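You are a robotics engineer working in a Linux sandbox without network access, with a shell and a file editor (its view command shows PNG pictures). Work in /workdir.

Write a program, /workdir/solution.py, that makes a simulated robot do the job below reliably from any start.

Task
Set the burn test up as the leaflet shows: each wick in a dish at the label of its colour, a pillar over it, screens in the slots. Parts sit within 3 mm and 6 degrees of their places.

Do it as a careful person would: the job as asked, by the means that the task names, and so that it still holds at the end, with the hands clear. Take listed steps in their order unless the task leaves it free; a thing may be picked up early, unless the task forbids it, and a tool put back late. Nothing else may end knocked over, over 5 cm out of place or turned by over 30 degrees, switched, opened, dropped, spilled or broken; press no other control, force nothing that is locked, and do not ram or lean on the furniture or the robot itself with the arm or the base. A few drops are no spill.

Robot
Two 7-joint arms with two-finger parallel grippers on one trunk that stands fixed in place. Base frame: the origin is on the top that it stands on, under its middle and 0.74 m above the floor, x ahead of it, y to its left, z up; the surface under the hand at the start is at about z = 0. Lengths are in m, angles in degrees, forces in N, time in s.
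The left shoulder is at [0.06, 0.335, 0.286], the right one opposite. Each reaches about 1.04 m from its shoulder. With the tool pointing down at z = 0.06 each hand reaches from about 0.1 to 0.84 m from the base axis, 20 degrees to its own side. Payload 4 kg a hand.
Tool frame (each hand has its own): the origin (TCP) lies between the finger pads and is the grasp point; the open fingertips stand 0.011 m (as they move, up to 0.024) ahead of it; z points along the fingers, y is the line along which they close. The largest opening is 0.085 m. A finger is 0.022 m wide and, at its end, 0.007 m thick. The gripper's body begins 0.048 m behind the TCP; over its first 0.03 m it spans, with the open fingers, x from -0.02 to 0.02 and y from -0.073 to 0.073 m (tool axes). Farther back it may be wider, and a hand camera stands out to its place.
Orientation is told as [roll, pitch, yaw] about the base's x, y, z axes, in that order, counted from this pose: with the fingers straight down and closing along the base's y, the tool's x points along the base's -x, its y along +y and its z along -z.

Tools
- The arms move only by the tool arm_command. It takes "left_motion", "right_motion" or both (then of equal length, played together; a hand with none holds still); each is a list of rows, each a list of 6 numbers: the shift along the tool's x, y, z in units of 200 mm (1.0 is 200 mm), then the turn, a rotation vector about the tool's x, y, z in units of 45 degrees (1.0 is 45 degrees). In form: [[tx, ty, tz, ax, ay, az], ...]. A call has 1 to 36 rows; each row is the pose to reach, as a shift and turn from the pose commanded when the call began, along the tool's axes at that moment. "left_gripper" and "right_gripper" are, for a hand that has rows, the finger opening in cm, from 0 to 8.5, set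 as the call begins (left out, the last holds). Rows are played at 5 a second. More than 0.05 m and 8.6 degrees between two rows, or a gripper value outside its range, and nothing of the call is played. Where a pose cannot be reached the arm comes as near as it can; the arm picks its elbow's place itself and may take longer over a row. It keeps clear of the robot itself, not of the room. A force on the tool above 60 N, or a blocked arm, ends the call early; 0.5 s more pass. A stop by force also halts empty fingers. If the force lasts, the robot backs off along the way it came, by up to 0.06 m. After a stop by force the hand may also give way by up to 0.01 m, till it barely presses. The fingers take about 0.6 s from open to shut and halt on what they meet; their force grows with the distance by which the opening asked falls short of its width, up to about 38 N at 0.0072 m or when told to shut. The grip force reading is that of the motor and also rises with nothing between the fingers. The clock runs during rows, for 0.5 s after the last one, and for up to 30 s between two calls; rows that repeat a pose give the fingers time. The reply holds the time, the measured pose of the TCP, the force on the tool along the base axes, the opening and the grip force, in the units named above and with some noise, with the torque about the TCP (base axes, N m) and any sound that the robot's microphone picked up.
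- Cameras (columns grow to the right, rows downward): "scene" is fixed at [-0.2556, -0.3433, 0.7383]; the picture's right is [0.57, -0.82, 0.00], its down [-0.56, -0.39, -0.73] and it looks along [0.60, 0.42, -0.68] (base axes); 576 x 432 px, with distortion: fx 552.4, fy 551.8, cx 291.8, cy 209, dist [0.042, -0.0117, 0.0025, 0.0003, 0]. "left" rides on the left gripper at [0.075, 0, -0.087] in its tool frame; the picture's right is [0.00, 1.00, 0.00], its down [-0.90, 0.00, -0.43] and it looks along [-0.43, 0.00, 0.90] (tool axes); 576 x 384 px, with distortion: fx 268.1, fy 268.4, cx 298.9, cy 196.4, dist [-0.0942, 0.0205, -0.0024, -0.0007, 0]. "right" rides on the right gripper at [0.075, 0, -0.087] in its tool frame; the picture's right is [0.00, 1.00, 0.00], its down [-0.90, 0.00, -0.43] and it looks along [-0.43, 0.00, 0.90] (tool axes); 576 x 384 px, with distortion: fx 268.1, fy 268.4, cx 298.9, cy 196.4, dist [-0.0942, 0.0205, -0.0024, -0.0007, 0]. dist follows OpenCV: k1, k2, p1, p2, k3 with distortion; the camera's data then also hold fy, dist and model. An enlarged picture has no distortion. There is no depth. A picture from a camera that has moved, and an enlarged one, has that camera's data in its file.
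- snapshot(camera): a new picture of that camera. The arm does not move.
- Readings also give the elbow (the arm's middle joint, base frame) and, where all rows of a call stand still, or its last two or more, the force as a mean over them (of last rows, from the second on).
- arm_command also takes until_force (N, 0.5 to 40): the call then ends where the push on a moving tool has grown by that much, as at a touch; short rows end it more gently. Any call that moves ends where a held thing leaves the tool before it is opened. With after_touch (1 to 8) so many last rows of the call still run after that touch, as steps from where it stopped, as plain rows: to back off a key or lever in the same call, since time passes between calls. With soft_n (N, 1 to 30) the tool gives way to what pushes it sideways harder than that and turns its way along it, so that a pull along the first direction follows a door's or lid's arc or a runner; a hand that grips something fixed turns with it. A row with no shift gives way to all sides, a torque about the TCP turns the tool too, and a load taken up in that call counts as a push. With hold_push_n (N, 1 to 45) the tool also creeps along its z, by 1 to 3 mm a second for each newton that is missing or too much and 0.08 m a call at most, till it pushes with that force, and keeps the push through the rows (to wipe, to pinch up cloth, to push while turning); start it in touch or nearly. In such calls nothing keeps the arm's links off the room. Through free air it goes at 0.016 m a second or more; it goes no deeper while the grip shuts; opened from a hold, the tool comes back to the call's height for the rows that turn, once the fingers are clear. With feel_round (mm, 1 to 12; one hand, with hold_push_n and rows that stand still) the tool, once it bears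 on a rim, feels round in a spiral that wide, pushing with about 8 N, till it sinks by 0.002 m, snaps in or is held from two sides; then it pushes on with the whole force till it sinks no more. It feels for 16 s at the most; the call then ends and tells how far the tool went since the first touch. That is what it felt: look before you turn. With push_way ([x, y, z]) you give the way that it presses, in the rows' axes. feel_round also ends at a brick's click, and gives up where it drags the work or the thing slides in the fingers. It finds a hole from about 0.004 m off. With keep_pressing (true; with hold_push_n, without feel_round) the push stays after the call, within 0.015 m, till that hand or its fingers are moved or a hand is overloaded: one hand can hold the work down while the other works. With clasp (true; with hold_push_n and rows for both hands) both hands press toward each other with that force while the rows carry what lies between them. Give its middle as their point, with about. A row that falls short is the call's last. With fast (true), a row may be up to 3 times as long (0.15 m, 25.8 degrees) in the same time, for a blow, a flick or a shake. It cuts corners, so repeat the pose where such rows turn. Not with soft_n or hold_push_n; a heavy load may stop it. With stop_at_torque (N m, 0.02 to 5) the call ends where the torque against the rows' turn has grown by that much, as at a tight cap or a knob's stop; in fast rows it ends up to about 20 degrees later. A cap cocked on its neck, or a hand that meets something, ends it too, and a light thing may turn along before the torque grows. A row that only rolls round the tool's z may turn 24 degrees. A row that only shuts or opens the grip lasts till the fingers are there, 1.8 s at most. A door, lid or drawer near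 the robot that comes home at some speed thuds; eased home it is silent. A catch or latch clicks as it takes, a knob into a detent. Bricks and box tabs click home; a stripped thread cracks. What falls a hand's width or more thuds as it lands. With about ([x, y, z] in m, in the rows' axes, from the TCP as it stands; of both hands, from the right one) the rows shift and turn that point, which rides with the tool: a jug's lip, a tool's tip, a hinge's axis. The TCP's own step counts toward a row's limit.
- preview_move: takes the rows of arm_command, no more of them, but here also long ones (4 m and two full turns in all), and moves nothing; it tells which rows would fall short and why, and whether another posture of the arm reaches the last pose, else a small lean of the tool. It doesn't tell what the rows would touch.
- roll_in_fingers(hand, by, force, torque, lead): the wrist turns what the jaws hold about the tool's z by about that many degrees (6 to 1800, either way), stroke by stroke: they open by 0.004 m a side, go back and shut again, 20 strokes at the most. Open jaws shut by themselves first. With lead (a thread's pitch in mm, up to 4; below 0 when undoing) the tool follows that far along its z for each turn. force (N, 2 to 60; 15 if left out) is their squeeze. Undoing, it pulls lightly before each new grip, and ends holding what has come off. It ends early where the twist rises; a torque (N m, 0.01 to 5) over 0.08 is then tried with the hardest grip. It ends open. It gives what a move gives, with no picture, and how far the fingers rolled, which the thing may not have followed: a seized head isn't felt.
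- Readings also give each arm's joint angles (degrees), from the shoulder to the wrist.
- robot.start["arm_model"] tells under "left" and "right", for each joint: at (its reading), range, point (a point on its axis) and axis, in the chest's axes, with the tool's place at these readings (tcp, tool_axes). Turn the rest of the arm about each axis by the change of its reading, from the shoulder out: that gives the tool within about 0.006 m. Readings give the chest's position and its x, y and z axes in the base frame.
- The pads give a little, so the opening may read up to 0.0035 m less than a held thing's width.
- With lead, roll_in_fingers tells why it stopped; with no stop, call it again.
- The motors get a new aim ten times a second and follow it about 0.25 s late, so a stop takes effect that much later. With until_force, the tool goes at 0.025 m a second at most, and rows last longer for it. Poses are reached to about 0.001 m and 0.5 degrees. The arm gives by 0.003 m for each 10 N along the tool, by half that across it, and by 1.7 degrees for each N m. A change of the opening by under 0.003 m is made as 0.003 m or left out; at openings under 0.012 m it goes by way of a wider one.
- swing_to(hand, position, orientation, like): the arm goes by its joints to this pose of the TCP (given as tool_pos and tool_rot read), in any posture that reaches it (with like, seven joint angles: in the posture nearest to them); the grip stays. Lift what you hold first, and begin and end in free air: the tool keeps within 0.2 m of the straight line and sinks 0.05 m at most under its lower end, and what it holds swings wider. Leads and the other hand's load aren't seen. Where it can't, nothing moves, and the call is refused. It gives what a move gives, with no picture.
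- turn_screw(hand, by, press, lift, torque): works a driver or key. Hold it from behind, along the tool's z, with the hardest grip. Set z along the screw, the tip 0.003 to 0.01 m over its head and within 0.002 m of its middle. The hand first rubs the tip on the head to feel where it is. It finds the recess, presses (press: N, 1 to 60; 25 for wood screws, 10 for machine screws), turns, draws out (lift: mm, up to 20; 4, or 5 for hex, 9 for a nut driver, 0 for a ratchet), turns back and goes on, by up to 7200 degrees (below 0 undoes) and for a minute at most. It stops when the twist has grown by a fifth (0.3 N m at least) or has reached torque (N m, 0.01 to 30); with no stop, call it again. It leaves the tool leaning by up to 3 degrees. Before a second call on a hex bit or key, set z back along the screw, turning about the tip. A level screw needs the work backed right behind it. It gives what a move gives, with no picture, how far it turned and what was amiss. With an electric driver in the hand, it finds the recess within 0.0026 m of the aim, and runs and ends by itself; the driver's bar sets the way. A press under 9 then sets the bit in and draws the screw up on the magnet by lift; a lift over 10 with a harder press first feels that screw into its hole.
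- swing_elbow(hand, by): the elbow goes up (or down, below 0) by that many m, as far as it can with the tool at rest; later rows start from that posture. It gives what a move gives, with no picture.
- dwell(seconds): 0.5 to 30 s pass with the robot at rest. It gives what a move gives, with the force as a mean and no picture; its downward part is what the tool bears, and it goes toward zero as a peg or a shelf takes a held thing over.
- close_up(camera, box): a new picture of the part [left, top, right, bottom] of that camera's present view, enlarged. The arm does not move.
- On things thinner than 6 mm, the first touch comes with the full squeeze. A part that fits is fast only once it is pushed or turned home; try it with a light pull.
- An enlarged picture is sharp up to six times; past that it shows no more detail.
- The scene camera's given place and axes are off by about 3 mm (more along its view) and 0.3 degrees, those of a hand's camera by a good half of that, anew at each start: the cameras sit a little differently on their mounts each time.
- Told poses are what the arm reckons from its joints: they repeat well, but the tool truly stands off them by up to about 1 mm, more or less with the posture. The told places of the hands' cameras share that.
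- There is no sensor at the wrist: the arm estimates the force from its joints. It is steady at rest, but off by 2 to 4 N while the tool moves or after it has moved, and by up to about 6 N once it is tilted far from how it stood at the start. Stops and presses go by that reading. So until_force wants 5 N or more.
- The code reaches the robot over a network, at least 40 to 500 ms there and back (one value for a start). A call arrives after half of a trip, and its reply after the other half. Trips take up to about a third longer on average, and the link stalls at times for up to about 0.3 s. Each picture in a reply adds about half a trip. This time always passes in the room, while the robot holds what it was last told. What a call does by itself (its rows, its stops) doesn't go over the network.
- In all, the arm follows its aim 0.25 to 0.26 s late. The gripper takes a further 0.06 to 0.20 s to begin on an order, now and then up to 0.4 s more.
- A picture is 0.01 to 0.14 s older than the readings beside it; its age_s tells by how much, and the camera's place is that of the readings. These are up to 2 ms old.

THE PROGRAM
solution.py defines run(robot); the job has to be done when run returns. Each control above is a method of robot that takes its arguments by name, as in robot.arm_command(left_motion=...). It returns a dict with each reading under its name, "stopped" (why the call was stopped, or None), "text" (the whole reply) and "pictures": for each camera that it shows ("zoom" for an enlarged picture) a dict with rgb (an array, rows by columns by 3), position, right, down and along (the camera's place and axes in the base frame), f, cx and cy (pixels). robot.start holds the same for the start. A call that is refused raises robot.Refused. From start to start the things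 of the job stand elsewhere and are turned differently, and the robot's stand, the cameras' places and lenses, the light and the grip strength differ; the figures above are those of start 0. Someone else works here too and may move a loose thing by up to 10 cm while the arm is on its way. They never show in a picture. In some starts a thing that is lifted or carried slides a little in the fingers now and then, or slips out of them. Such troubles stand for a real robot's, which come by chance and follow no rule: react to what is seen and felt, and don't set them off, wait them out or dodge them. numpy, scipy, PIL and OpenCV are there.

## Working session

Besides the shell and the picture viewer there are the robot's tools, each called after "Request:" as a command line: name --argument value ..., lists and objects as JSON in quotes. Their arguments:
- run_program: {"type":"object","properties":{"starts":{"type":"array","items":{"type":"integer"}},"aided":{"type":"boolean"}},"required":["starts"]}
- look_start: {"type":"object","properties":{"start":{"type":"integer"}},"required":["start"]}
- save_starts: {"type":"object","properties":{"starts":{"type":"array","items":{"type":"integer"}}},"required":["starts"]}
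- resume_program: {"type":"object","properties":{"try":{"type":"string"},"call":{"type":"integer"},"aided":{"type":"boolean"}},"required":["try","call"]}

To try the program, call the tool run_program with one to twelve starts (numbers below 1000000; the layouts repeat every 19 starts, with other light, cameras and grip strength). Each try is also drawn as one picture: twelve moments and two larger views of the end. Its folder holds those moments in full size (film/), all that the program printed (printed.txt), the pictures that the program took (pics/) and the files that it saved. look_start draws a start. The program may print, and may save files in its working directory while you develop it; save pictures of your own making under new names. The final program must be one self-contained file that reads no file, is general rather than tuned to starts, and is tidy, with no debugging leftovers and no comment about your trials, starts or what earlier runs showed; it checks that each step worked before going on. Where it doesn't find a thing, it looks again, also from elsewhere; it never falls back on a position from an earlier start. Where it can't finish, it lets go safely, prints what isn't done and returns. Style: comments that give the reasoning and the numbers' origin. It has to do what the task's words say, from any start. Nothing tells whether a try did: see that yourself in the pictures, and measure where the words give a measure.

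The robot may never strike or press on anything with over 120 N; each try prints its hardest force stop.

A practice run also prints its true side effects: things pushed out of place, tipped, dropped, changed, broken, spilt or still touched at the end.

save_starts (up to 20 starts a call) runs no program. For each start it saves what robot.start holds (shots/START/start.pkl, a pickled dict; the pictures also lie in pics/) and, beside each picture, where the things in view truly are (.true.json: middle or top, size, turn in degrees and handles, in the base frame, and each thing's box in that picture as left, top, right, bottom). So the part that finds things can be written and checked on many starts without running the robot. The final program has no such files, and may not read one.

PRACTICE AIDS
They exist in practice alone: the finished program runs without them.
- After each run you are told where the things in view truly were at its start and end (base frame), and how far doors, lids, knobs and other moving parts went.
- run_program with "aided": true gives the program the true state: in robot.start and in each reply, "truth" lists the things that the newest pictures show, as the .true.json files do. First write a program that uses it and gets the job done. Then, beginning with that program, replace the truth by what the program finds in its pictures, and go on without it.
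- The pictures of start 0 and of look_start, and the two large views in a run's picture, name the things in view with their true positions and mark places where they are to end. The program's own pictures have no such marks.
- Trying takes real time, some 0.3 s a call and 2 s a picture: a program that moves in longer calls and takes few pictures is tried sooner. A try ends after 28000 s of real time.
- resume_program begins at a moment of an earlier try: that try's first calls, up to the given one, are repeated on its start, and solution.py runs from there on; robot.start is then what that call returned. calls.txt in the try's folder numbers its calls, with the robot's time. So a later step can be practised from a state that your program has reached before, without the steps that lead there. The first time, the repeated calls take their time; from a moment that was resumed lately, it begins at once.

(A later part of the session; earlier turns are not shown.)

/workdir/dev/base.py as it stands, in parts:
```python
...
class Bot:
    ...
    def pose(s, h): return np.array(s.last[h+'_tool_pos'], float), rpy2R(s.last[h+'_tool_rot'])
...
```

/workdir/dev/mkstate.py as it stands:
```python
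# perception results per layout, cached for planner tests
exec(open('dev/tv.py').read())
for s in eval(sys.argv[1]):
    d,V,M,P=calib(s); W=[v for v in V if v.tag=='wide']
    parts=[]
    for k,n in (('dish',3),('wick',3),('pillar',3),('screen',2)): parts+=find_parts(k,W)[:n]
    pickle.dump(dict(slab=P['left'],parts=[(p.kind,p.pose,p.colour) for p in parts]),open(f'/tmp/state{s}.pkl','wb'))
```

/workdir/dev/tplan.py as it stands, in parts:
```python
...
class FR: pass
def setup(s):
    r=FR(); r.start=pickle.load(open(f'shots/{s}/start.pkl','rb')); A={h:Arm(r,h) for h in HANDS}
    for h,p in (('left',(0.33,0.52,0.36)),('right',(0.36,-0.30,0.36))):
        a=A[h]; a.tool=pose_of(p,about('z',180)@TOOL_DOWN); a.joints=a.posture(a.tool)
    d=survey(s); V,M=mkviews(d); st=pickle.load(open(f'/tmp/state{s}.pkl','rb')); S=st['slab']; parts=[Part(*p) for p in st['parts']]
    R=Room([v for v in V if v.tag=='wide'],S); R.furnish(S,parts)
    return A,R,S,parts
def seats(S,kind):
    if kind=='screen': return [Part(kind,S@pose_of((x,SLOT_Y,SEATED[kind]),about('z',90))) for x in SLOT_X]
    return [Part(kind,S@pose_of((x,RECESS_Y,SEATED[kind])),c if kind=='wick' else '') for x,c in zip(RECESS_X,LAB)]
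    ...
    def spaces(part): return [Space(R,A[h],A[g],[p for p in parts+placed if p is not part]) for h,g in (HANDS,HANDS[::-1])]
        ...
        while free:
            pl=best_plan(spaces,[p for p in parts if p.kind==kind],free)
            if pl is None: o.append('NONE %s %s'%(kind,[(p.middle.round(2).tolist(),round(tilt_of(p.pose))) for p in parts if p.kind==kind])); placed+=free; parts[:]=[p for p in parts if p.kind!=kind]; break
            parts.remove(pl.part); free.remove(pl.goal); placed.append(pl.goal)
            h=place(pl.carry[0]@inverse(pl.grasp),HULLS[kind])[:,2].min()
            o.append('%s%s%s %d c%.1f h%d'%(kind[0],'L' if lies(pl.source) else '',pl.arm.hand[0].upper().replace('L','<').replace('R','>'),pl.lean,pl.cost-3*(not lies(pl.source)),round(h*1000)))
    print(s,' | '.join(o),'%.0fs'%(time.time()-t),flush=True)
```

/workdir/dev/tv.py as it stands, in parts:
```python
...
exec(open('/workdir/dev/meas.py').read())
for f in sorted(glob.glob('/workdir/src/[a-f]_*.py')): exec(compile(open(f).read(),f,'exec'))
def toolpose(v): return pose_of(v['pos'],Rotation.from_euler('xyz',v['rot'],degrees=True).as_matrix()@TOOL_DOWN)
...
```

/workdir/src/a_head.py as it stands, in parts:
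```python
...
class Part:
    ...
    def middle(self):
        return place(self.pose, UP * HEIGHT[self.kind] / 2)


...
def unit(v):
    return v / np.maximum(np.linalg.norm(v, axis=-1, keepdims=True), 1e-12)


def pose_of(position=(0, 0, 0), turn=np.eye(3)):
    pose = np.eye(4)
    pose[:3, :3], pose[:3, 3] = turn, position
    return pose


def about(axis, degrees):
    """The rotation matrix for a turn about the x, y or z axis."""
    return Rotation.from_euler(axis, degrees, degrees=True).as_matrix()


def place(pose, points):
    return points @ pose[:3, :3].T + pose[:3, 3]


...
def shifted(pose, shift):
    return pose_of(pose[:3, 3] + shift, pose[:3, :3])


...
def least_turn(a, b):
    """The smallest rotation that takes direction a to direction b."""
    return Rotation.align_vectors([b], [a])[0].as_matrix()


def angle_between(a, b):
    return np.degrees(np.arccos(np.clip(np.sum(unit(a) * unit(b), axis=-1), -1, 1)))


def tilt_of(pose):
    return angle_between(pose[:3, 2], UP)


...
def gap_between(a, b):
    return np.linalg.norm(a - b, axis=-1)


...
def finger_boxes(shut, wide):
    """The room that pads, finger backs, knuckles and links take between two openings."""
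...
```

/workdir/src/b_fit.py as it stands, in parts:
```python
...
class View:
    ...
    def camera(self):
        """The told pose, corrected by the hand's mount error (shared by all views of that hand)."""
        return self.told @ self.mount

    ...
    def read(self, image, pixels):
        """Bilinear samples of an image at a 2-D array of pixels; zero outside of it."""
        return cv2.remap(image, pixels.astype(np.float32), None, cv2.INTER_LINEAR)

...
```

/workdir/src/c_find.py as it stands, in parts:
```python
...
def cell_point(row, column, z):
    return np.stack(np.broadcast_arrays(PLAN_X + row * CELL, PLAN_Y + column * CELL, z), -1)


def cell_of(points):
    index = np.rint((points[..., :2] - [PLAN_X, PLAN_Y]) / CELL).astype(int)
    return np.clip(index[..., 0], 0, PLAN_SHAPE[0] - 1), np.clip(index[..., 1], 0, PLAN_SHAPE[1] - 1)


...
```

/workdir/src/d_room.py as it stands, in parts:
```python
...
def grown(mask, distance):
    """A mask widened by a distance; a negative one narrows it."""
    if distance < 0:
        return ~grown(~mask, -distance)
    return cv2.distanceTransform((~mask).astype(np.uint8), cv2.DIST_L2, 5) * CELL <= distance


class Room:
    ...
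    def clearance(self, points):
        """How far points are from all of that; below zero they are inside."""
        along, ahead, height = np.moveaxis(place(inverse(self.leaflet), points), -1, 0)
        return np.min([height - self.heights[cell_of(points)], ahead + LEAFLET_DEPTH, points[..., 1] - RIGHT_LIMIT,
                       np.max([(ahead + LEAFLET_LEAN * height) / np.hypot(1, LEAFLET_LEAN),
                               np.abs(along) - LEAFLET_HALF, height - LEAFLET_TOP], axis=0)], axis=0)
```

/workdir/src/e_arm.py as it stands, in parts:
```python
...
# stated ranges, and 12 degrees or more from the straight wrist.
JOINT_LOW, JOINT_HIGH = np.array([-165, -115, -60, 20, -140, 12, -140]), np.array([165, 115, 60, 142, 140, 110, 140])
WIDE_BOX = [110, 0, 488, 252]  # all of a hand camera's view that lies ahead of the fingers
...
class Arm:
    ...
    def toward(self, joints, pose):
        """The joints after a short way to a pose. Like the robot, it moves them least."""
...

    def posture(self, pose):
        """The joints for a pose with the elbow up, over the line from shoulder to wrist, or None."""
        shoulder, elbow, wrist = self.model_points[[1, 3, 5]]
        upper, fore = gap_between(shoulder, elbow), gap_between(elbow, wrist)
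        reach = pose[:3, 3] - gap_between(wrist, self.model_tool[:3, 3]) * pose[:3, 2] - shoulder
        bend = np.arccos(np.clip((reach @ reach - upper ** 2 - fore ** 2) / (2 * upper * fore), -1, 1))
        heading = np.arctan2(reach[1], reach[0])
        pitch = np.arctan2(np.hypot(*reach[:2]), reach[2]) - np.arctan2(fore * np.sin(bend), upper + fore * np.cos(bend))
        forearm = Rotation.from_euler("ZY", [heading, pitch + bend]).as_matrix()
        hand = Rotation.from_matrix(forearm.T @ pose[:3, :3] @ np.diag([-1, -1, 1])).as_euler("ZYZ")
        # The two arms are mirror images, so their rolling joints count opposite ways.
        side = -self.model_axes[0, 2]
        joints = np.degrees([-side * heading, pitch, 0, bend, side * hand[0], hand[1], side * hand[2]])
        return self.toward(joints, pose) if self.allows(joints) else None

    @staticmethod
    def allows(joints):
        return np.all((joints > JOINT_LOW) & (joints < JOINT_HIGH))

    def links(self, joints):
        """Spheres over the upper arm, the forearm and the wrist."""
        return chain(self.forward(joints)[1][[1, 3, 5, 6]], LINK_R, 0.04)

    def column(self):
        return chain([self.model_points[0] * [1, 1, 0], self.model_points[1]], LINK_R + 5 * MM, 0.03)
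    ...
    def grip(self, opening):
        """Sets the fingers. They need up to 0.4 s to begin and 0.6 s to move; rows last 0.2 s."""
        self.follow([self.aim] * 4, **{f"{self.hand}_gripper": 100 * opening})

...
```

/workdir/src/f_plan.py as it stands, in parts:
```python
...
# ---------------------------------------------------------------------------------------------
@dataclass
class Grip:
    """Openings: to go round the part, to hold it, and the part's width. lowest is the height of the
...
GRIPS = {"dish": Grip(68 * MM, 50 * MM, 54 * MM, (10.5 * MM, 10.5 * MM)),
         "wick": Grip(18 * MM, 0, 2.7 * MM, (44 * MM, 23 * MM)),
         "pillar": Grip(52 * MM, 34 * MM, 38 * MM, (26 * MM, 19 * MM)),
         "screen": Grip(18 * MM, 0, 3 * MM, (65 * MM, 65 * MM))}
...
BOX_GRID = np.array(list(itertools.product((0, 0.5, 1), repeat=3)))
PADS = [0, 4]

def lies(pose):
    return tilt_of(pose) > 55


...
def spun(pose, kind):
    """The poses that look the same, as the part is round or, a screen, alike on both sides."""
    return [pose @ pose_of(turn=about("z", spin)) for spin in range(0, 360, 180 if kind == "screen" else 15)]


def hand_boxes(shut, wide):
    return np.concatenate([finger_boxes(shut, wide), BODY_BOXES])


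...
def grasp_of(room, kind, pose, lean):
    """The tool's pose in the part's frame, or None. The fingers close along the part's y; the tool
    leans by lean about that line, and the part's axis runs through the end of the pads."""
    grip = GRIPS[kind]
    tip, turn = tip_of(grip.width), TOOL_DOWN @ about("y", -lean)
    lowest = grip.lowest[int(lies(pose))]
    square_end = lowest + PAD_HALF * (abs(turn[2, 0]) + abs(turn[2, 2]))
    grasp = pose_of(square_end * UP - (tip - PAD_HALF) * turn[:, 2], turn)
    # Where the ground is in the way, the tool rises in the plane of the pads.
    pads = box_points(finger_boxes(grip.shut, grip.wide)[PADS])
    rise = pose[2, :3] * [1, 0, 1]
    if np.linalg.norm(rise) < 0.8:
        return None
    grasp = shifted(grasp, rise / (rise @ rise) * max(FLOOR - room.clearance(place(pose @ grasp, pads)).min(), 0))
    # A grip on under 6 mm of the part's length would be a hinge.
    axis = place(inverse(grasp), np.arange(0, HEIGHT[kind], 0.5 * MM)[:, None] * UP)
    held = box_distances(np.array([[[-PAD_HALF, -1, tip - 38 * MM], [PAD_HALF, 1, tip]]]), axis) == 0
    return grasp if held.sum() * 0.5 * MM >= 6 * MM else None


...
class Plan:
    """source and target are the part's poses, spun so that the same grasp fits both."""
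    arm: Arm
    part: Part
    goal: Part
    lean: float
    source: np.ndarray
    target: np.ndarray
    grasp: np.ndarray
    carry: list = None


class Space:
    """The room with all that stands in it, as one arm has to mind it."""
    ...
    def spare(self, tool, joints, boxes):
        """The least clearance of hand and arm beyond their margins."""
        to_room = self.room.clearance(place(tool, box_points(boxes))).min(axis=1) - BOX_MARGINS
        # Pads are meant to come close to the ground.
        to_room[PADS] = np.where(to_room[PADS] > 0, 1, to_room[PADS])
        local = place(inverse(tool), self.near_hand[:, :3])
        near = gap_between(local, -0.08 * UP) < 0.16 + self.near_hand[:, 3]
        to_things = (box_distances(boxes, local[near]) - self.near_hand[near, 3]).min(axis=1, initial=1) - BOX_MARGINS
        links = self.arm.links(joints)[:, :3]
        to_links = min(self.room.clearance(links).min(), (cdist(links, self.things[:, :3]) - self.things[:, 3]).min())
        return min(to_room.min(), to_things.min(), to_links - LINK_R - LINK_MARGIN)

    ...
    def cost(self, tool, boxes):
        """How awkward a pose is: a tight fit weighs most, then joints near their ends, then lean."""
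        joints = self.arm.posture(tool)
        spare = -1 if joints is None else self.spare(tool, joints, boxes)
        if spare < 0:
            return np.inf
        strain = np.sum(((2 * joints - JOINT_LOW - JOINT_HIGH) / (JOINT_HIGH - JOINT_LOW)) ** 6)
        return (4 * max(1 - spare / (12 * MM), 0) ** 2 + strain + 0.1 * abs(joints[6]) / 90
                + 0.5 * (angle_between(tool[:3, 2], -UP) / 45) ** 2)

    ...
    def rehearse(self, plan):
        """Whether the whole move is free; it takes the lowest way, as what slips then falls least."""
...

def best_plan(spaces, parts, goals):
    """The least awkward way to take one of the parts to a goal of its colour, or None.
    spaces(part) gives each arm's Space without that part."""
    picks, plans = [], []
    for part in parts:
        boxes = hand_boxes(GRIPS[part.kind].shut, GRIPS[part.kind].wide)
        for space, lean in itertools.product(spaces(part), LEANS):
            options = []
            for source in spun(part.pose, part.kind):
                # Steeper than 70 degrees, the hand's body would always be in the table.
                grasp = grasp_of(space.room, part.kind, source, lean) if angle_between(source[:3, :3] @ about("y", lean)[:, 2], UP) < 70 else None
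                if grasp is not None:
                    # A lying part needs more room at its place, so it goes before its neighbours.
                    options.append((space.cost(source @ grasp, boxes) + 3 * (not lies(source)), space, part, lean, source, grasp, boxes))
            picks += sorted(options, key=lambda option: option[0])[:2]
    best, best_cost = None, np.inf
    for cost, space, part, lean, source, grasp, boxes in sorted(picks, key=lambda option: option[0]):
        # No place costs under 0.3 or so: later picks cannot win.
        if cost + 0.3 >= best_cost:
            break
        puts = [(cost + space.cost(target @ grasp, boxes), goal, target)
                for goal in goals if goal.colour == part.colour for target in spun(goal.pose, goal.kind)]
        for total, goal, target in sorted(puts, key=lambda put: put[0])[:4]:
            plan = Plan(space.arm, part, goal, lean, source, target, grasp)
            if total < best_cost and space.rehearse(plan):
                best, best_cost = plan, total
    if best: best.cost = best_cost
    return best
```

```bash
cd /workdir; python3 - <<'E'
s=open('src/f_plan.py').read()
s=s.replace('''    """The poses that look the same, as the part is round or, a screen, alike on both sides."""
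    return [pose @ pose_of(turn=about("z", spin)) for spin in range(0, 360, 180 if kind == "screen" else 15)]
''','''    """The poses that look the same, as the part is round or, a screen, alike on both sides.
    Those of a round part begin with one that has its y level."""
    first = np.degrees(np.arctan2(pose[2, 1], pose[2, 0]))
    spins = (0, 180) if kind == "screen" else first + np.arange(0, 360, 15)
    return [pose @ pose_of(turn=about("z", spin)) for spin in spins]
''')
s=s.replace('''    lowest = grip.lowest[int(lies(pose))]
''','''    # Leaning by over 60 degrees, or with one finger above the other, the hand would be in the table.
    rise = pose[2, :3] * [1, 0, 1]
    if angle_between(pose[:3, :3] @ turn[:, 2], -UP) > 60 or np.linalg.norm(rise) < 0.9:
        return None
    lowest = grip.lowest[int(lies(pose))]
''')
s=s.replace('''    rise = pose[2, :3] * [1, 0, 1]
    if np.linalg.norm(rise) < 0.8:
        return None
    grasp = shifted''','''    grasp = shifted''')
s=s.replace('''                # Steeper than 70 degrees, the hand's body would always be in the table.
                grasp = grasp_of(space.room, part.kind, source, lean) if angle_between(source[:3, :3] @ about("y", lean)[:, 2], UP) < 70 else None
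''','''                grasp = grasp_of(space.room, part.kind, source, lean)
''')
s=s.replace("+ 0.5 * (angle_between(tool[:3, 2], -UP) / 45) ** 2)","+ (lean / 60) ** 2 + lean / 120)").replace("        strain = np.sum","        lean = angle_between(tool[:3, 2], -UP)\n        strain = np.sum")
open('src/f_plan.py','w').write(s)
E
export OMP_NUM_THREADS=1 OPENBLAS_NUM_THREADS=1; (python3 dev/tplan.py "range(0,19,2)" >/tmp/o1 2>&1 & python3 dev/tplan.py "range(1,19,2)" > /tmp/o2 2>&1; wait); sort -n /tmp/o1 /tmp/o2 | sed 's/ h[0-9]*//g; s/ | /|/g'
```

```text
0 d< 0 c1.1|d> 15 c1.1|d< 15 c1.2|w< 15 c0.5|w< 15 c0.6|NONE wick [([0.38, 0.5, 0.01], 94)]|p< 0 c0.1|p< 0 c0.5|pL> -45 c6.1|s> 0 c0.4|s> 0 c0.4 11s
1 d< 15 c1.1|d< 15 c1.2|d> -30 c2.0|w< 15 c0.5|w< 15 c0.9|NONE wick [([0.51, 0.45, 0.01], 99)]|p< 0 c0.2|p> 30 c1.3|pL> -45 c7.1|s> 0 c0.3|s> 0 c0.3 9s
2 d> 0 c1.0|d> 0 c1.1|d< 15 c1.4|w< 0 c0.1|w< 15 c0.4|NONE wick [([0.24, 0.44, 0.01], 97)]|p< 0 c0.1|p< 15 c0.5|p< 15 c0.8|s> 0 c0.4|s> 0 c0.5 10s
3 d> 15 c1.0|d< 0 c1.1|d< 15 c1.3|w< 15 c0.5|w> -15 c0.7|NONE wick [([0.52, 0.41, 0.01], 99)]|p< 0 c0.1|p< 0 c0.2|p< 15 c0.6|s> 0 c0.3|s> 0 c0.4 9s
4 d> 0 c1.2|d> -15 c1.3|d< 45 c4.3|w< 15 c0.9|w< 15 c1.1|NONE wick [([0.36, 0.54, 0.01], 98)]|p< 0 c0.5|p< 15 c0.6|p< 15 c0.8|s> 0 c0.4|s> 15 c0.5 7s
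5 d> 0 c1.1|d< 15 c1.1|d> 0 c1.2|w< 15 c0.4|w< 15 c0.6|w> -15 c0.5|p< 0 c0.2|p< 15 c0.5|p< 15 c0.8|s> 0 c0.4|s> 0 c0.5 10s
6 d< 15 c1.2|d> -15 c1.3|d< 30 c1.8|w< 0 c0.1|w< 15 c0.4|NONE wick [([0.26, 0.59, 0.01], 98)]|p< 0 c0.1|p> 0 c0.2|p> 0 c0.3|s> 0 c0.3|s> 0 c0.4 7s
7 d< 15 c1.2|d< 15 c1.2|d> -15 c1.5|w< 0 c0.1|w< 15 c0.4|w< 15 c0.7|p< 0 c0.1|p> 0 c0.2|p> 15 c0.5|s> 0 c0.4|s> 0 c0.4 8s
8 d< 15 c1.1|d> 15 c1.2|d> -15 c1.4|w> -15 c0.5|w< 15 c0.6|w< 15 c0.9|p< 0 c0.3|p< 15 c0.6|p> 15 c0.7|s> 0 c0.4|s> 0 c0.4 11s
9 d< 15 c1.2|d> -15 c1.3|d> -15 c1.4|w< 15 c0.6|w< 15 c0.5|w< 15 c1.1|p< 0 c0.4|p< 15 c0.7|p> 0 c0.6|s> 0 c0.4|s> 0 c0.5 10s
10 d< 15 c1.2|d> -15 c1.4|d> 15 c1.8|w< 15 c0.9|NONE wick [([0.11, 0.48, 0.0], 97), ([0.36, 0.55, 0.01], 97)]|p< 0 c0.5|p< 15 c0.6|p> 15 c0.9|s> 0 c0.4|s> 0 c0.6 6s
11 d< 15 c1.2|d> -15 c1.3|d> -15 c1.4|w< 0 c0.1|w< 15 c0.5|w< 15 c0.9|p< 0 c0.1|p> 0 c0.3|p< 15 c0.5|s> 0 c0.3|s> 0 c0.4 7s
12 d< 15 c1.1|d> -15 c1.3|d> 30 c1.5|w< 15 c0.5|w< 15 c0.5|NONE wick [([0.26, 0.48, 0.01], 98)]|p< 0 c0.1|p< 0 c0.4|p< 15 c0.5|s> 0 c0.4|s> 0 c0.5 8s
13 d< 15 c1.2|d< 15 c1.4|d> -15 c1.5|w< 15 c0.9|NONE wick [([0.19, 0.5, 0.01], 98), ([0.34, 0.59, 0.0], 97)]|p< 0 c0.2|p> 0 c0.2|p> 15 c0.6|s> 0 c0.3|s> 0 c0.3 7s
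14 d< 15 c1.2|d> -15 c1.3|d< 30 c1.8|w< 0 c0.1|w< 15 c0.4|w< 15 c0.9|p< 0 c0.2|p< 15 c0.5|pL< 55 c5.6|s> 0 c0.3|s> 0 c0.4 8s
15 d< 15 c1.2|d< 15 c1.5|d> -15 c1.6|w< 0 c0.3|w< 30 c1.2|NONE wick [([0.4, 0.6, 0.01], 98)]|p< 0 c0.5|p> 0 c0.3|pL< 55 c5.8|s> 0 c0.4|s> 0 c0.4 8s
16 d> 15 c1.1|d< 0 c1.2|d< 15 c1.2|w< 15 c0.4|w< 15 c0.6|w< 15 c0.7|p< 0 c0.1|p< 15 c0.5|pL< 55 c5.6|s> 0 c0.3|s> 0 c0.4 8s
17 d< 15 c1.2|d> -15 c1.4|d> -15 c1.5|w< 15 c0.5|w< 15 c0.5|w< 15 c1.0|p< 0 c0.3|p> 0 c0.3|NONE pillar [([0.13, 0.0, 0.02], 90)]|s> 0 c0.3|s> 0 c0.3 7s
18 d> 15 c1.1|d< 15 c1.2|d> -15 c1.3|w< 15 c0.4|w> -15 c0.5|NONE wick [([0.51, 0.44, 0.01], 100)]|p< 0 c0.4|p< 15 c0.6|pL> -55 c5.3|s> 0 c0.5|s> 0 c0.5 9s
```

```bash
cd /workdir; cat > dev/p1.py <<'E'
__name__='x'
exec(open('dev/tplan.py').read())
for s in eval(sys.argv[1]):
  A,R,S,parts=setup(s)
  for part in parts:
    if not lies(part.pose): continue
    print(s,part.name,(part.pose[:3,3]*1000).round(1),(place(part.pose,UP*HEIGHT[part.kind])*1000).round(1))
    for h,g in (HANDS,HANDS[::-1]):
      sp=Space(R,A[h],A[g],[p for p in parts if p is not part and p.kind not in('dish',) and (part.kind=='wick' or p.kind!='wick')]); boxes=hand_boxes(GRIPS[part.kind].shut,GRIPS[part.kind].wide)
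      for lean in LEANS:
        for k,src in enumerate(spun(part.pose,part.kind)):
            gr=grasp_of(R,part.kind,src,lean)
            if gr is None or k%12: continue
            q=A[h].posture(src@gr)
            if q is not None: print('  ',h,lean,k,q.round(),'spare %.1f cost %.1f'%(sp.spare(src@gr,q,boxes)*1000,sp.cost(src@gr,boxes)))
E
python3 dev/p1.py "[2,6,17]"
```

```text
2 red wick [244.9 408.   10.2] [242.8 475.5   1.8]
   left -45 0 [-65.  56.   0. 113. -24.  62.  -6.] spare -91.7 cost inf
   left -55 0 [-62.  49.   0. 120. -25.  52.  -7.] spare -67.7 cost inf
6 red wick [258.7 552.6  10.8] [251.4 619.5   1.4]
   left -45 0 [-72.  63.   0.  85. -19.  83. -12.] spare -86.9 cost inf
   left -55 0 [-70.  56.   0.  94. -18.  72. -13.] spare -64.8 cost inf
17 pillar [153.2  -1.3  18.4] [101.4   3.5  17.9]
   left -45 0 [119.  50.  -0. 125.  62.  48.   6.] spare -70.3 cost inf
   left -55 0 [112.  44.  -0. 128.  63.  39.  13.] spare -71.0 cost inf
   left 75 12 [  94.   35.    0.  130.   47.   21. -134.] spare -41.0 cost inf
   left 90 12 [ 79.  34.   0. 128.   1.  19. -75.] spare -25.4 cost inf
   right -45 0 [115.  51.   0. 117.  51.  52.  13.] spare -71.8 cost inf
   right -55 0 [110.  45.   0. 121.  50.  43.  19.] spare -77.7 cost inf
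   right 75 12 [  94.   36.    0.  127.   38.   25. -135.] spare -41.0 cost inf
   right 90 12 [ 79.  34.  -0. 127.   1.  19. -86.] spare -25.4 cost inf
```

```bash
cd /workdir; python3 - <<'E'
s=open('src/e_arm.py').read()
a=s.index('    def posture(self, pose):'); b=s.index('    @staticmethod\n    def allows')
s=s[:a]+'''    def posture(self, pose):
        """The joints for a pose, or None. The elbow stands over the line from shoulder to wrist,
        or is swung about it by as little as brings all joints into their ranges."""
        shoulder, elbow, wrist = self.model_points[[1, 3, 5]]
        upper, fore = gap_between(shoulder, elbow), gap_between(elbow, wrist)
        reach = pose[:3, 3] - gap_between(wrist, self.model_tool[:3, 3]) * pose[:3, 2] - shoulder
        bend = np.arccos(np.clip((reach @ reach - upper ** 2 - fore ** 2) / (2 * upper * fore), -1, 1))
        pitch = np.arctan2(np.hypot(*reach[:2]), reach[2]) - np.arctan2(fore * np.sin(bend), upper + fore * np.cos(bend))
        swung = Rotation.from_rotvec(np.outer(SWIVELS, unit(reach)), degrees=True)
        upper_arm = swung * Rotation.from_euler("ZY", [np.arctan2(reach[1], reach[0]), pitch])
        hand = (upper_arm * Rotation.from_euler("y", bend)).inv() * Rotation.from_matrix(pose[:3, :3] * [-1, -1, 1])
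        # Of the two ways to turn the shoulder, take the one with the upper arm less rolled.
        first = upper_arm.as_euler("ZYZ", degrees=True)
        first = np.where(np.abs(first[:, 2:]) > 90, first * [1, -1, 1] + [180, 0, 180], first)
        angles = np.column_stack([first, np.full(len(first), np.degrees(bend)), hand.as_euler("ZYZ", degrees=True)])
        # The two arms are mirror images, so their rolling joints count opposite ways.
        side = -self.model_axes[0, 2]
        for joints in (angles * [-side, 1, side, 1, side, 1, side] + 180) % 360 - 180:
            if self.allows(joints, 5):
                return self.toward(joints, pose)
        return None

'''+s[b:]
s=s.replace('''    def allows(joints):
        return np.all((joints > JOINT_LOW) & (joints < JOINT_HIGH))''','''    def allows(joints, margin=0):
        return np.all((joints > JOINT_LOW + margin) & (joints < JOINT_HIGH - margin))''')
s=s.replace("np.array([-165, -115, -60, 20, -140, 12, -140]), np.array([165, 115, 60, 142, 140, 110, 140])","np.array([-165, -115, -120, 15, -140, 10, -142]), np.array([165, 115, 120, 143, 140, 110, 142])\nSWIVELS = (0, 15, -15, 30, -30, 45, -45, 60, -60)")
open('src/e_arm.py','w').write(s)

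s=open('src/f_plan.py').read()
s=s.replace('''        lean = angle_between(tool[:3, 2], -UP)
''','').replace('''        return (4 * max(1 - spare / (12 * MM), 0) ** 2 + strain + 0.1 * abs(joints[6]) / 90
                + (lean / 60) ** 2 + lean / 120)''','''        return (4 * max(1 - spare / (12 * MM), 0) ** 2 + strain + (abs(joints[2]) + 0.2 * abs(joints[6])) / 180
                + lean_cost(angle_between(tool[:3, 2], -UP)))''')
s=s.replace('''@dataclass
class Plan:''','''def lean_cost(lean):
    return (lean / 60) ** 2 + abs(lean) / 120


@dataclass
class Plan:''')
s=s.replace('''    grasp: np.ndarray
    carry: list = None''','''    grasp: np.ndarray
    cost: float
    carry: list = None''')
a=s.index('LEANS = ')
s=s[:a]+'''def best_plan(spaces, parts, goals):
    """The least awkward way to take one of the parts to a goal of its colour, or None.
    spaces(part) gives each arm's Space without that part."""
    def least_cost(option):
        part, lean = option
        return lean_cost(abs(lean) - tilt_of(part.pose)) + min(lean_cost(abs(lean) - tilt_of(goal.pose)) for goal in goals)

    def cheapest(options):
        return sorted(options, key=lambda option: option[0])[:3]

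    best, best_cost = None, np.inf
    for part, lean in sorted(itertools.product(parts, range(-170, 181, 10)), key=least_cost):
        # Joints and clearances always add 0.3 or more to what the lean costs.
        if least_cost((part, lean)) + 0.3 >= best_cost:
            break
        boxes = hand_boxes(GRIPS[part.kind].shut, GRIPS[part.kind].wide)
        for space in spaces(part):
            grasps = [(source, grasp_of(space.room, part.kind, source, lean)) for source in spun(part.pose, part.kind)]
            picks = cheapest((space.cost(source @ grasp, boxes), source, grasp) for source, grasp in grasps if grasp is not None)
            if not picks or picks[0][0] + 0.3 >= best_cost:
                continue
            puts = cheapest((space.cost(target @ picks[0][2], boxes), goal, target)
                            for goal in goals if goal.colour == part.colour for target in spun(goal.pose, goal.kind))
            for (pick_cost, source, grasp), (put_cost, goal, target) in itertools.product(picks, puts):
                plan = Plan(space.arm, part, goal, lean, source, target, grasp, pick_cost + put_cost)
                if plan.cost < best_cost and space.rehearse(plan):
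                    best, best_cost = plan, plan.cost
    return best


def stations(space, part):
    """Poses in which the part could be put by, upright or lying, where there is most free ground."""
    heights = space.room.heights
    cells = cell_point(*np.indices(PLAN_SHAPE), heights)
    taken = (heights > BOARD_TOP) | (space.room.clearance(cells + 5 * MM * UP) < 0)
    taken[cell_of(space.near_hand[space.near_hand[:, 2] < 0.15])] = True
    flat = ~grown(heights != ndimage.maximum_filter(heights, 3), 50 * MM)
    # Both arms reach well to between 0.25 and 0.5 m from the robot's middle.
    handy = flat & (cells[..., 0] > 0.15) & (np.abs(np.linalg.norm(cells[..., :2], axis=-1) - 0.38) < 0.13)
    free = ndimage.distance_transform_edt(~taken) * CELL * handy
    for _ in range(3):
        spot = cells[np.unravel_index(np.argmax(free), PLAN_SHAPE)]
        free[gap_between(cells, spot) < 0.15] = 0
        slope = LYING_WICK_SLOPE if part.kind == "wick" else 0
        axes = [UP, *unit(about("z", np.arange(0, 360, 45))[:, :, 0] - slope * UP)]
        poses = [pose_of(spot, least_turn(UP, axis)) for axis in axes]
        yield [Part(part.kind, shifted(pose, UP * (spot[2] - place(pose, HULLS[part.kind])[:, 2].min())), part.colour)
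               for pose in poses]


def roundabout_plan(spaces, part, goals):
    """A first move to a station from which the part can go to a goal, or None."""
    for choices in stations(spaces(part)[0], part):
        onward = [best_plan(lambda _: spaces(part), [station], goals) for station in choices]
        for second in sorted(filter(None, onward), key=lambda plan: plan.cost):
            first = best_plan(spaces, [part], [second.part])
            if first:
                return first
    return None
'''
open('src/f_plan.py','w').write(s)
s=open('dev/tplan.py').read()
s=s.replace('''            pl=best_plan(spaces,[p for p in parts if p.kind==kind],free)
''','''            mine=[p for p in parts if p.kind==kind]
            pl=best_plan(spaces,[p for p in mine if lies(p.pose)],free) or best_plan(spaces,mine,free)
            if pl is None:
                pl=roundabout_plan(spaces,mine[0],free)
                if pl: parts.remove(pl.part); parts.append(pl.goal); o.append('STAGE %s %d c%.1f %s'%(pl.arm.hand,pl.lean,pl.cost,np.r_[pl.goal.middle,pl.goal.pose[:3,2]].round(2))); continue
''').replace("pl.cost-3*(not lies(pl.source))","pl.cost")
s=s.replace("            o.append('%s%s%s %d c%.1f h%d'","            if lies(pl.source): o.append(str(pl.arm.posture(pl.source@pl.grasp).round())+str(pl.arm.posture(pl.target@pl.grasp).round()))\n            if lies(pl.source) or pl.cost>2: o.append('%s%s%s %d c%.1f h%d'")
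open('dev/tplan.py','w').write(s)
E
export OMP_NUM_THREADS=1 OPENBLAS_NUM_THREADS=1; (python3 dev/tplan.py "range(0,19,2)" >/tmp/o1 2>&1 & python3 dev/tplan.py "range(1,19,2)" > /tmp/o2 2>&1; wait); sort -n /tmp/o1 /tmp/o2 | sed 's/ | /|/g; s/\. */ /g'
```

```text
0 [-75 55 -38 107 3 45 120 ][ 71 58 0 100 19 81 8 ]|wL< 60 c3 6 h60|[ 19 46 0 126 -21 46 -5 ][  75 67 0 59 48 79 -129 ]|pL> -50 c5 2 h130 7s
1 [-11 53 0 81 8 64 17 ][-62 90 -53 99 -7 55 128 ]|wL< -80 c5 3 h60|[ 46 54 -19 89 -11 55 130 ][ 50 57 -0 104 12 79 4 ]|pL< 60 c4 8 h105 6s
2 STAGE right -120 c2 9 [ 0 31  0 26  0 01  0 7  -0 7  -0 13]|[ 26 41 0 117 11 48 9 ][-32 87 -52 132 6 24 119 ]|wL< -70 c4 7 h60 14s
3 [-8 54 0 79 3 66 7 ][-34 90 -54 92 -14 54 128 ]|wL< -80 c7 6 h60 6s
4 d< 40 c3 2 h45|[-53 54 0 92 -23 68 -20 ][-16 69 -48 116 6 56 128 ]|wL< -60 c4 2 h105 7s
5  8s
6 [-63 40 0 115 -15 41 -20 ][-60 90 -52 102 13 78 125 ]|wL< -80 c5 1 h60 5s
7  4s
8  7s
9  7s
10 [-52 54 0 90 -19 69 -18 ][-51 70 -48 105 -1 59 126 ]|wL< -60 c4 0 h60|[-106 72 45 135 -57 81 -137 ][ 56 44 0 111 -1 65 -1 ]|wL< 40 c5 7 h80 7s
11  5s
12 STAGE right -130 c2 8 [ 0 14  0 47  0 01 -0 7   0 7  -0 13]|[-142 67 -49 129 27 45 116 ][ 22 54 0 95 -41 72 -26 ]|wL< 50 c4 7 h60 10s
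13 STAGE left 120 c2 6 [ 0 18 -0 2   0 01  0 99  0 -0 13]|[ 22 45 0 126 -18 46 -4 ][ 10 67 -32 86 -50 41 131 ]|wL> -60 c5 0 h105|STAGE left -100 c1 6 [ 0 17 -0 18  0 01  0 7   0 7  -0 13]|[ 67 45 -0 100 -31 31 -86 ][-60 90 -52 105 3 62 126 ]|wL< -80 c5 2 h80 32s
14 [  95 55 0 85 33 62 -111 ][ 62 57 0 103 16 79 6 ]|pL< 60 c7 3 h105 8s
15 [-68 66 -33 72 7 78 137 ][  0 58 0 101 -20 80 -8 ]|wL< 60 c4 4 h80|[ 59 44 -0 105 -21 45 -38 ][-34 76 -44 107 -9 56 134 ]|pL< -70 c5 0 h105 8s
16 [  96 49 0 99 47 44 -130 ][ 54 58 0 101 14 80 6 ]|pL< 60 c5 0 h105 6s
17 STAGE left -110 c5 0 [ 0 27  0 42  0 03  0 71 -0 71 -0 ]|[ 55 77 -0 40 -56 65 106 ][ 55 45 -0 107 -66 44 -41 ]|pL> 40 c4 3 h105 15s
18 STAGE left -90 c2 2 [ 0 34  0 37  0 01  0 7  -0 7  -0 13]|[ 53 76 -0 34 -40 70 96 ][ 33 58 0 99 -46 75 -18 ]|wL> 60 c3 5 h105|[ 40 60 -35 85 -2 42 123 ][ 38 61 0 90 -29 85 -15 ]|pL< 60 c6 2 h105 18s
```

```bash
cd /workdir; python3 - <<'E'
s=open('src/f_plan.py').read()
s=s.replace('''        # Pads are meant to come close to the ground.
        to_room[PADS] = np.where(to_room[PADS] > 0, 1, to_room[PADS])''','''        # Fingertips are meant to come close to the ground.
        to_room[TIPS] = np.where(to_room[TIPS] > 0, 1, to_room[TIPS])''')
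s=s.replace("PADS = [0, 4]","TIPS = [0, 1, 4, 5]").replace("finger_boxes(grip.shut, grip.wide)[PADS]","finger_boxes(grip.shut, grip.wide)[TIPS]")
s=s.replace('''        boxes = hand_boxes(GRIPS[part.kind].shut, GRIPS[part.kind].wide)
        for space in spaces(part):''','''        # Leaning the other way, the shut fingers would hide a thin part's foot from the camera.
        if lean < 0 and part.kind in ("wick", "screen") and not lies(goals[0].pose):
            continue
        boxes = hand_boxes(GRIPS[part.kind].shut, GRIPS[part.kind].wide)
        for space in spaces(part):''')
open('src/f_plan.py','w').write(s)
E
export OMP_NUM_THREADS=1 OPENBLAS_NUM_THREADS=1; (python3 dev/tplan.py "range(0,19,2)" >/tmp/o1 2>&1 & python3 dev/tplan.py "range(1,19,2)" > /tmp/o2 2>&1; wait); sort -n /tmp/o1 /tmp/o2 | sed 's/ | /|/g; s/\. / /g; s/\.\]/]/g; s/  */ /g'
```

```text
0 [-75 55 -38 107 3 45 120][ 71 58 0 100 19 81 8]|wL< 60 c3.0 h60|[ 43 65 51 123 -49 83 -127][ 48 51 -0 92 -49 57 -45]|pL> 40 c4.6 h105 4s
1 STAGE left -80 c1.0 [ 0.17 0.51 0.01 0 0.99 -0.13]|[-108 63 -53 115 32 61 124][-19 59 0 97 -45 76 -19]|wL< 60 c3.5 h60|[ 54 68 -0 64 -29 91 132][21 50 0 95 -1 75 -1]|pL< 40 c4.3 h105 8s
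2 STAGE right -120 c1.5 [ 0.31 0.26 0.01 0.7 -0.7 -0.13]|[ 42 68 0 72 -66 67 136][ 54 49 0 96 -31 67 -27]|wL> 40 c3.9 h60 8s
3 STAGE left -90 c0.6 [ 0.36 0.32 0.01 0.7 -0.7 -0.13]|[ 46 73 0 50 -52 68 115][ 17 54 0 96 -61 60 -35]|wL> 50 c3.1 h60 7s
4 d< 40 c2.3 h45|[-74 61 -35 91 6 64 133][ 34 57 0 103 -20 78 -7]|wL< 60 c3.5 h130 5s
5 5s
6 STAGE left -80 c1.5 [ 0.17 0.49 0.01 0.7 0.7 -0.13]|[ -14 60 55 119 -36 66 -130][-14 56 0 110 -21 73 -6]|wL< 60 c3.6 h60 6s
7 2s
8 3s
9 4s
10 [-72 61 -35 89 9 67 136][ 57 57 0 102 37 76 14]|wL< 60 c3.6 h80|[-106 72 45 135 -57 81 -137][ 56 44 0 111 -1 65 -1]|wL< 40 c4.8 h80 5s
11 3s
12 STAGE right -130 c1.6 [ 0.14 0.47 0.01 -0.7 0.7 -0.13]|[-142 67 -49 129 27 45 116][ 22 54 0 95 -41 72 -26]|wL< 50 c4.0 h60 6s
13 STAGE left 100 c2.6 [ 0.44 -0.18 0.01 -0.99 0 -0.13]|[ 70 56 0 86 59 41 -118][-16 58 0 100 -46 75 -18]|wL< 60 c3.0 h105|NONE wick [([0.34, 0.59, 0.0], 97)] 22s
14 [ 95 55 0 85 33 62 -111][ 62 57 0 103 16 79 6]|pL< 60 c7.3 h105 4s
15 [-68 66 -33 72 7 78 137][ 0 58 0 101 -20 80 -8]|wL< 60 c3.7 h80|[ 23 53 -39 108 0 36 137][ 8 57 0 106 0 77 0]|pL< 60 c4.8 h105 6s
16 [ 96 49 0 99 47 44 -130][ 54 58 0 101 14 80 6]|pL< 60 c4.6 h105 3s
17 STAGE left 110 c1.5 [ 0.27 0.42 0.03 0.71 -0.71 -0 ]|[ 55 77 -0 40 -56 65 106][ 55 45 -0 107 -66 44 -41]|pL> 40 c4.0 h105 13s
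18 STAGE left -110 c1.9 [ 0.3 0.37 0.01 -0.7 -0.7 -0.13]|[ 80 57 0 80 62 23 -90][ 33 58 0 99 -46 75 -18]|wL> 60 c2.8 h60|[ 64 49 -0 92 -37 39 -35][ 13 79 -44 82 1 85 133]|pL< -70 c5.5 h105 12s
```

```bash
cd /workdir
ls /tmp/state*.pkl | wc -l; sed -i 's#src/\[a-f\]_#src/[a-g]_#' dev/tv.py; cat > dev/p2.py <<'E'
__name__='x'
exec(open('dev/tplan.py').read())
A,R,S,parts=setup(13)
parts=[p for p in parts if p.kind!='dish' and not (p.kind=='wick' and p.middle[1]<0.55)]
part=[p for p in parts if p.kind=='wick'][0]; print(part.colour,part.pose[:3,3],place(part.pose,UP*0.068))
sp=Space(R,A['left'],A['right'],[p for p in parts if p is not part]); boxes=hand_boxes(0,0.018)
for lean in range(-150,160,10):
    for k,src in enumerate(spun(part.pose,part.kind)):
        gr=grasp_of(R,part.kind,src,lean)
        if gr is None or k%12: continue
        q=A['left'].posture(src@gr)
        print(lean,k,None if q is None else (q.round(),'spare %.1f cost %.1f'%(sp.spare(src@gr,q,boxes)*1000,sp.cost(src@gr,boxes))))
placed=seats(S,'dish')+[p for p in seats(S,'wick') if p.colour!=part.colour]
def spaces(part): return [Space(R,A[h],A[g],[p for p in parts+placed if p is not part]) for h,g in (HANDS,HANDS[::-1])]
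goal=[p for p in seats(S,'wick') if p.colour==part.colour]
for ch in stations(spaces(part)[0],part):
    print(ch[0].pose[:3,3],[(lambda p:p and (p.arm.hand,p.lean,round(p.cost,1)))(best_plan(lambda _: spaces(part), [st], goal)) for st in ch],[(lambda p:p and round(p.cost,1))(best_plan(spaces, [part], [st])) for st in ch])
E
python3 dev/p2.py
```

```text
19
green [0.3369 0.5568 0.0082] [0.3384 0.6243 0.0003]
-100 0 (array([-42.,  36.,  -0., 121.,   7.,  21., -54.]), 'spare 40.9 cost 0.4')
100 12 (array([-42.,  36.,  -0., 121.,   7.,  21., 126.]), 'spare 40.9 cost 1.0')
[0.172 0.48  0.   ] [('left', 20, np.float64(1.0)), ('left', 50, np.float64(3.6)), ('left', 60, np.float64(3.7)), ('left', 60, np.float64(3.5)), ('left', 50, np.float64(3.8)), None, None, None, ('right', 50, np.float64(3.4))] [None, None, None, None, None, None, None, None, None]
[ 0.15  -0.202  0.   ] [('left', 10, np.float64(0.4)), None, None, None, None, None, None, None, None] [None, np.float64(0.6), np.float64(1.1), np.float64(1.0), np.float64(1.3), np.float64(0.7), np.float64(1.9), None, np.float64(1.8)]
[ 0.476 -0.182  0.   ] [('right', 0, np.float64(0.0)), None, None, None, None, ('left', 60, np.float64(3.0)), None, None, None] [None, None, None, None, np.float64(1.0), None, None, None, None]
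```

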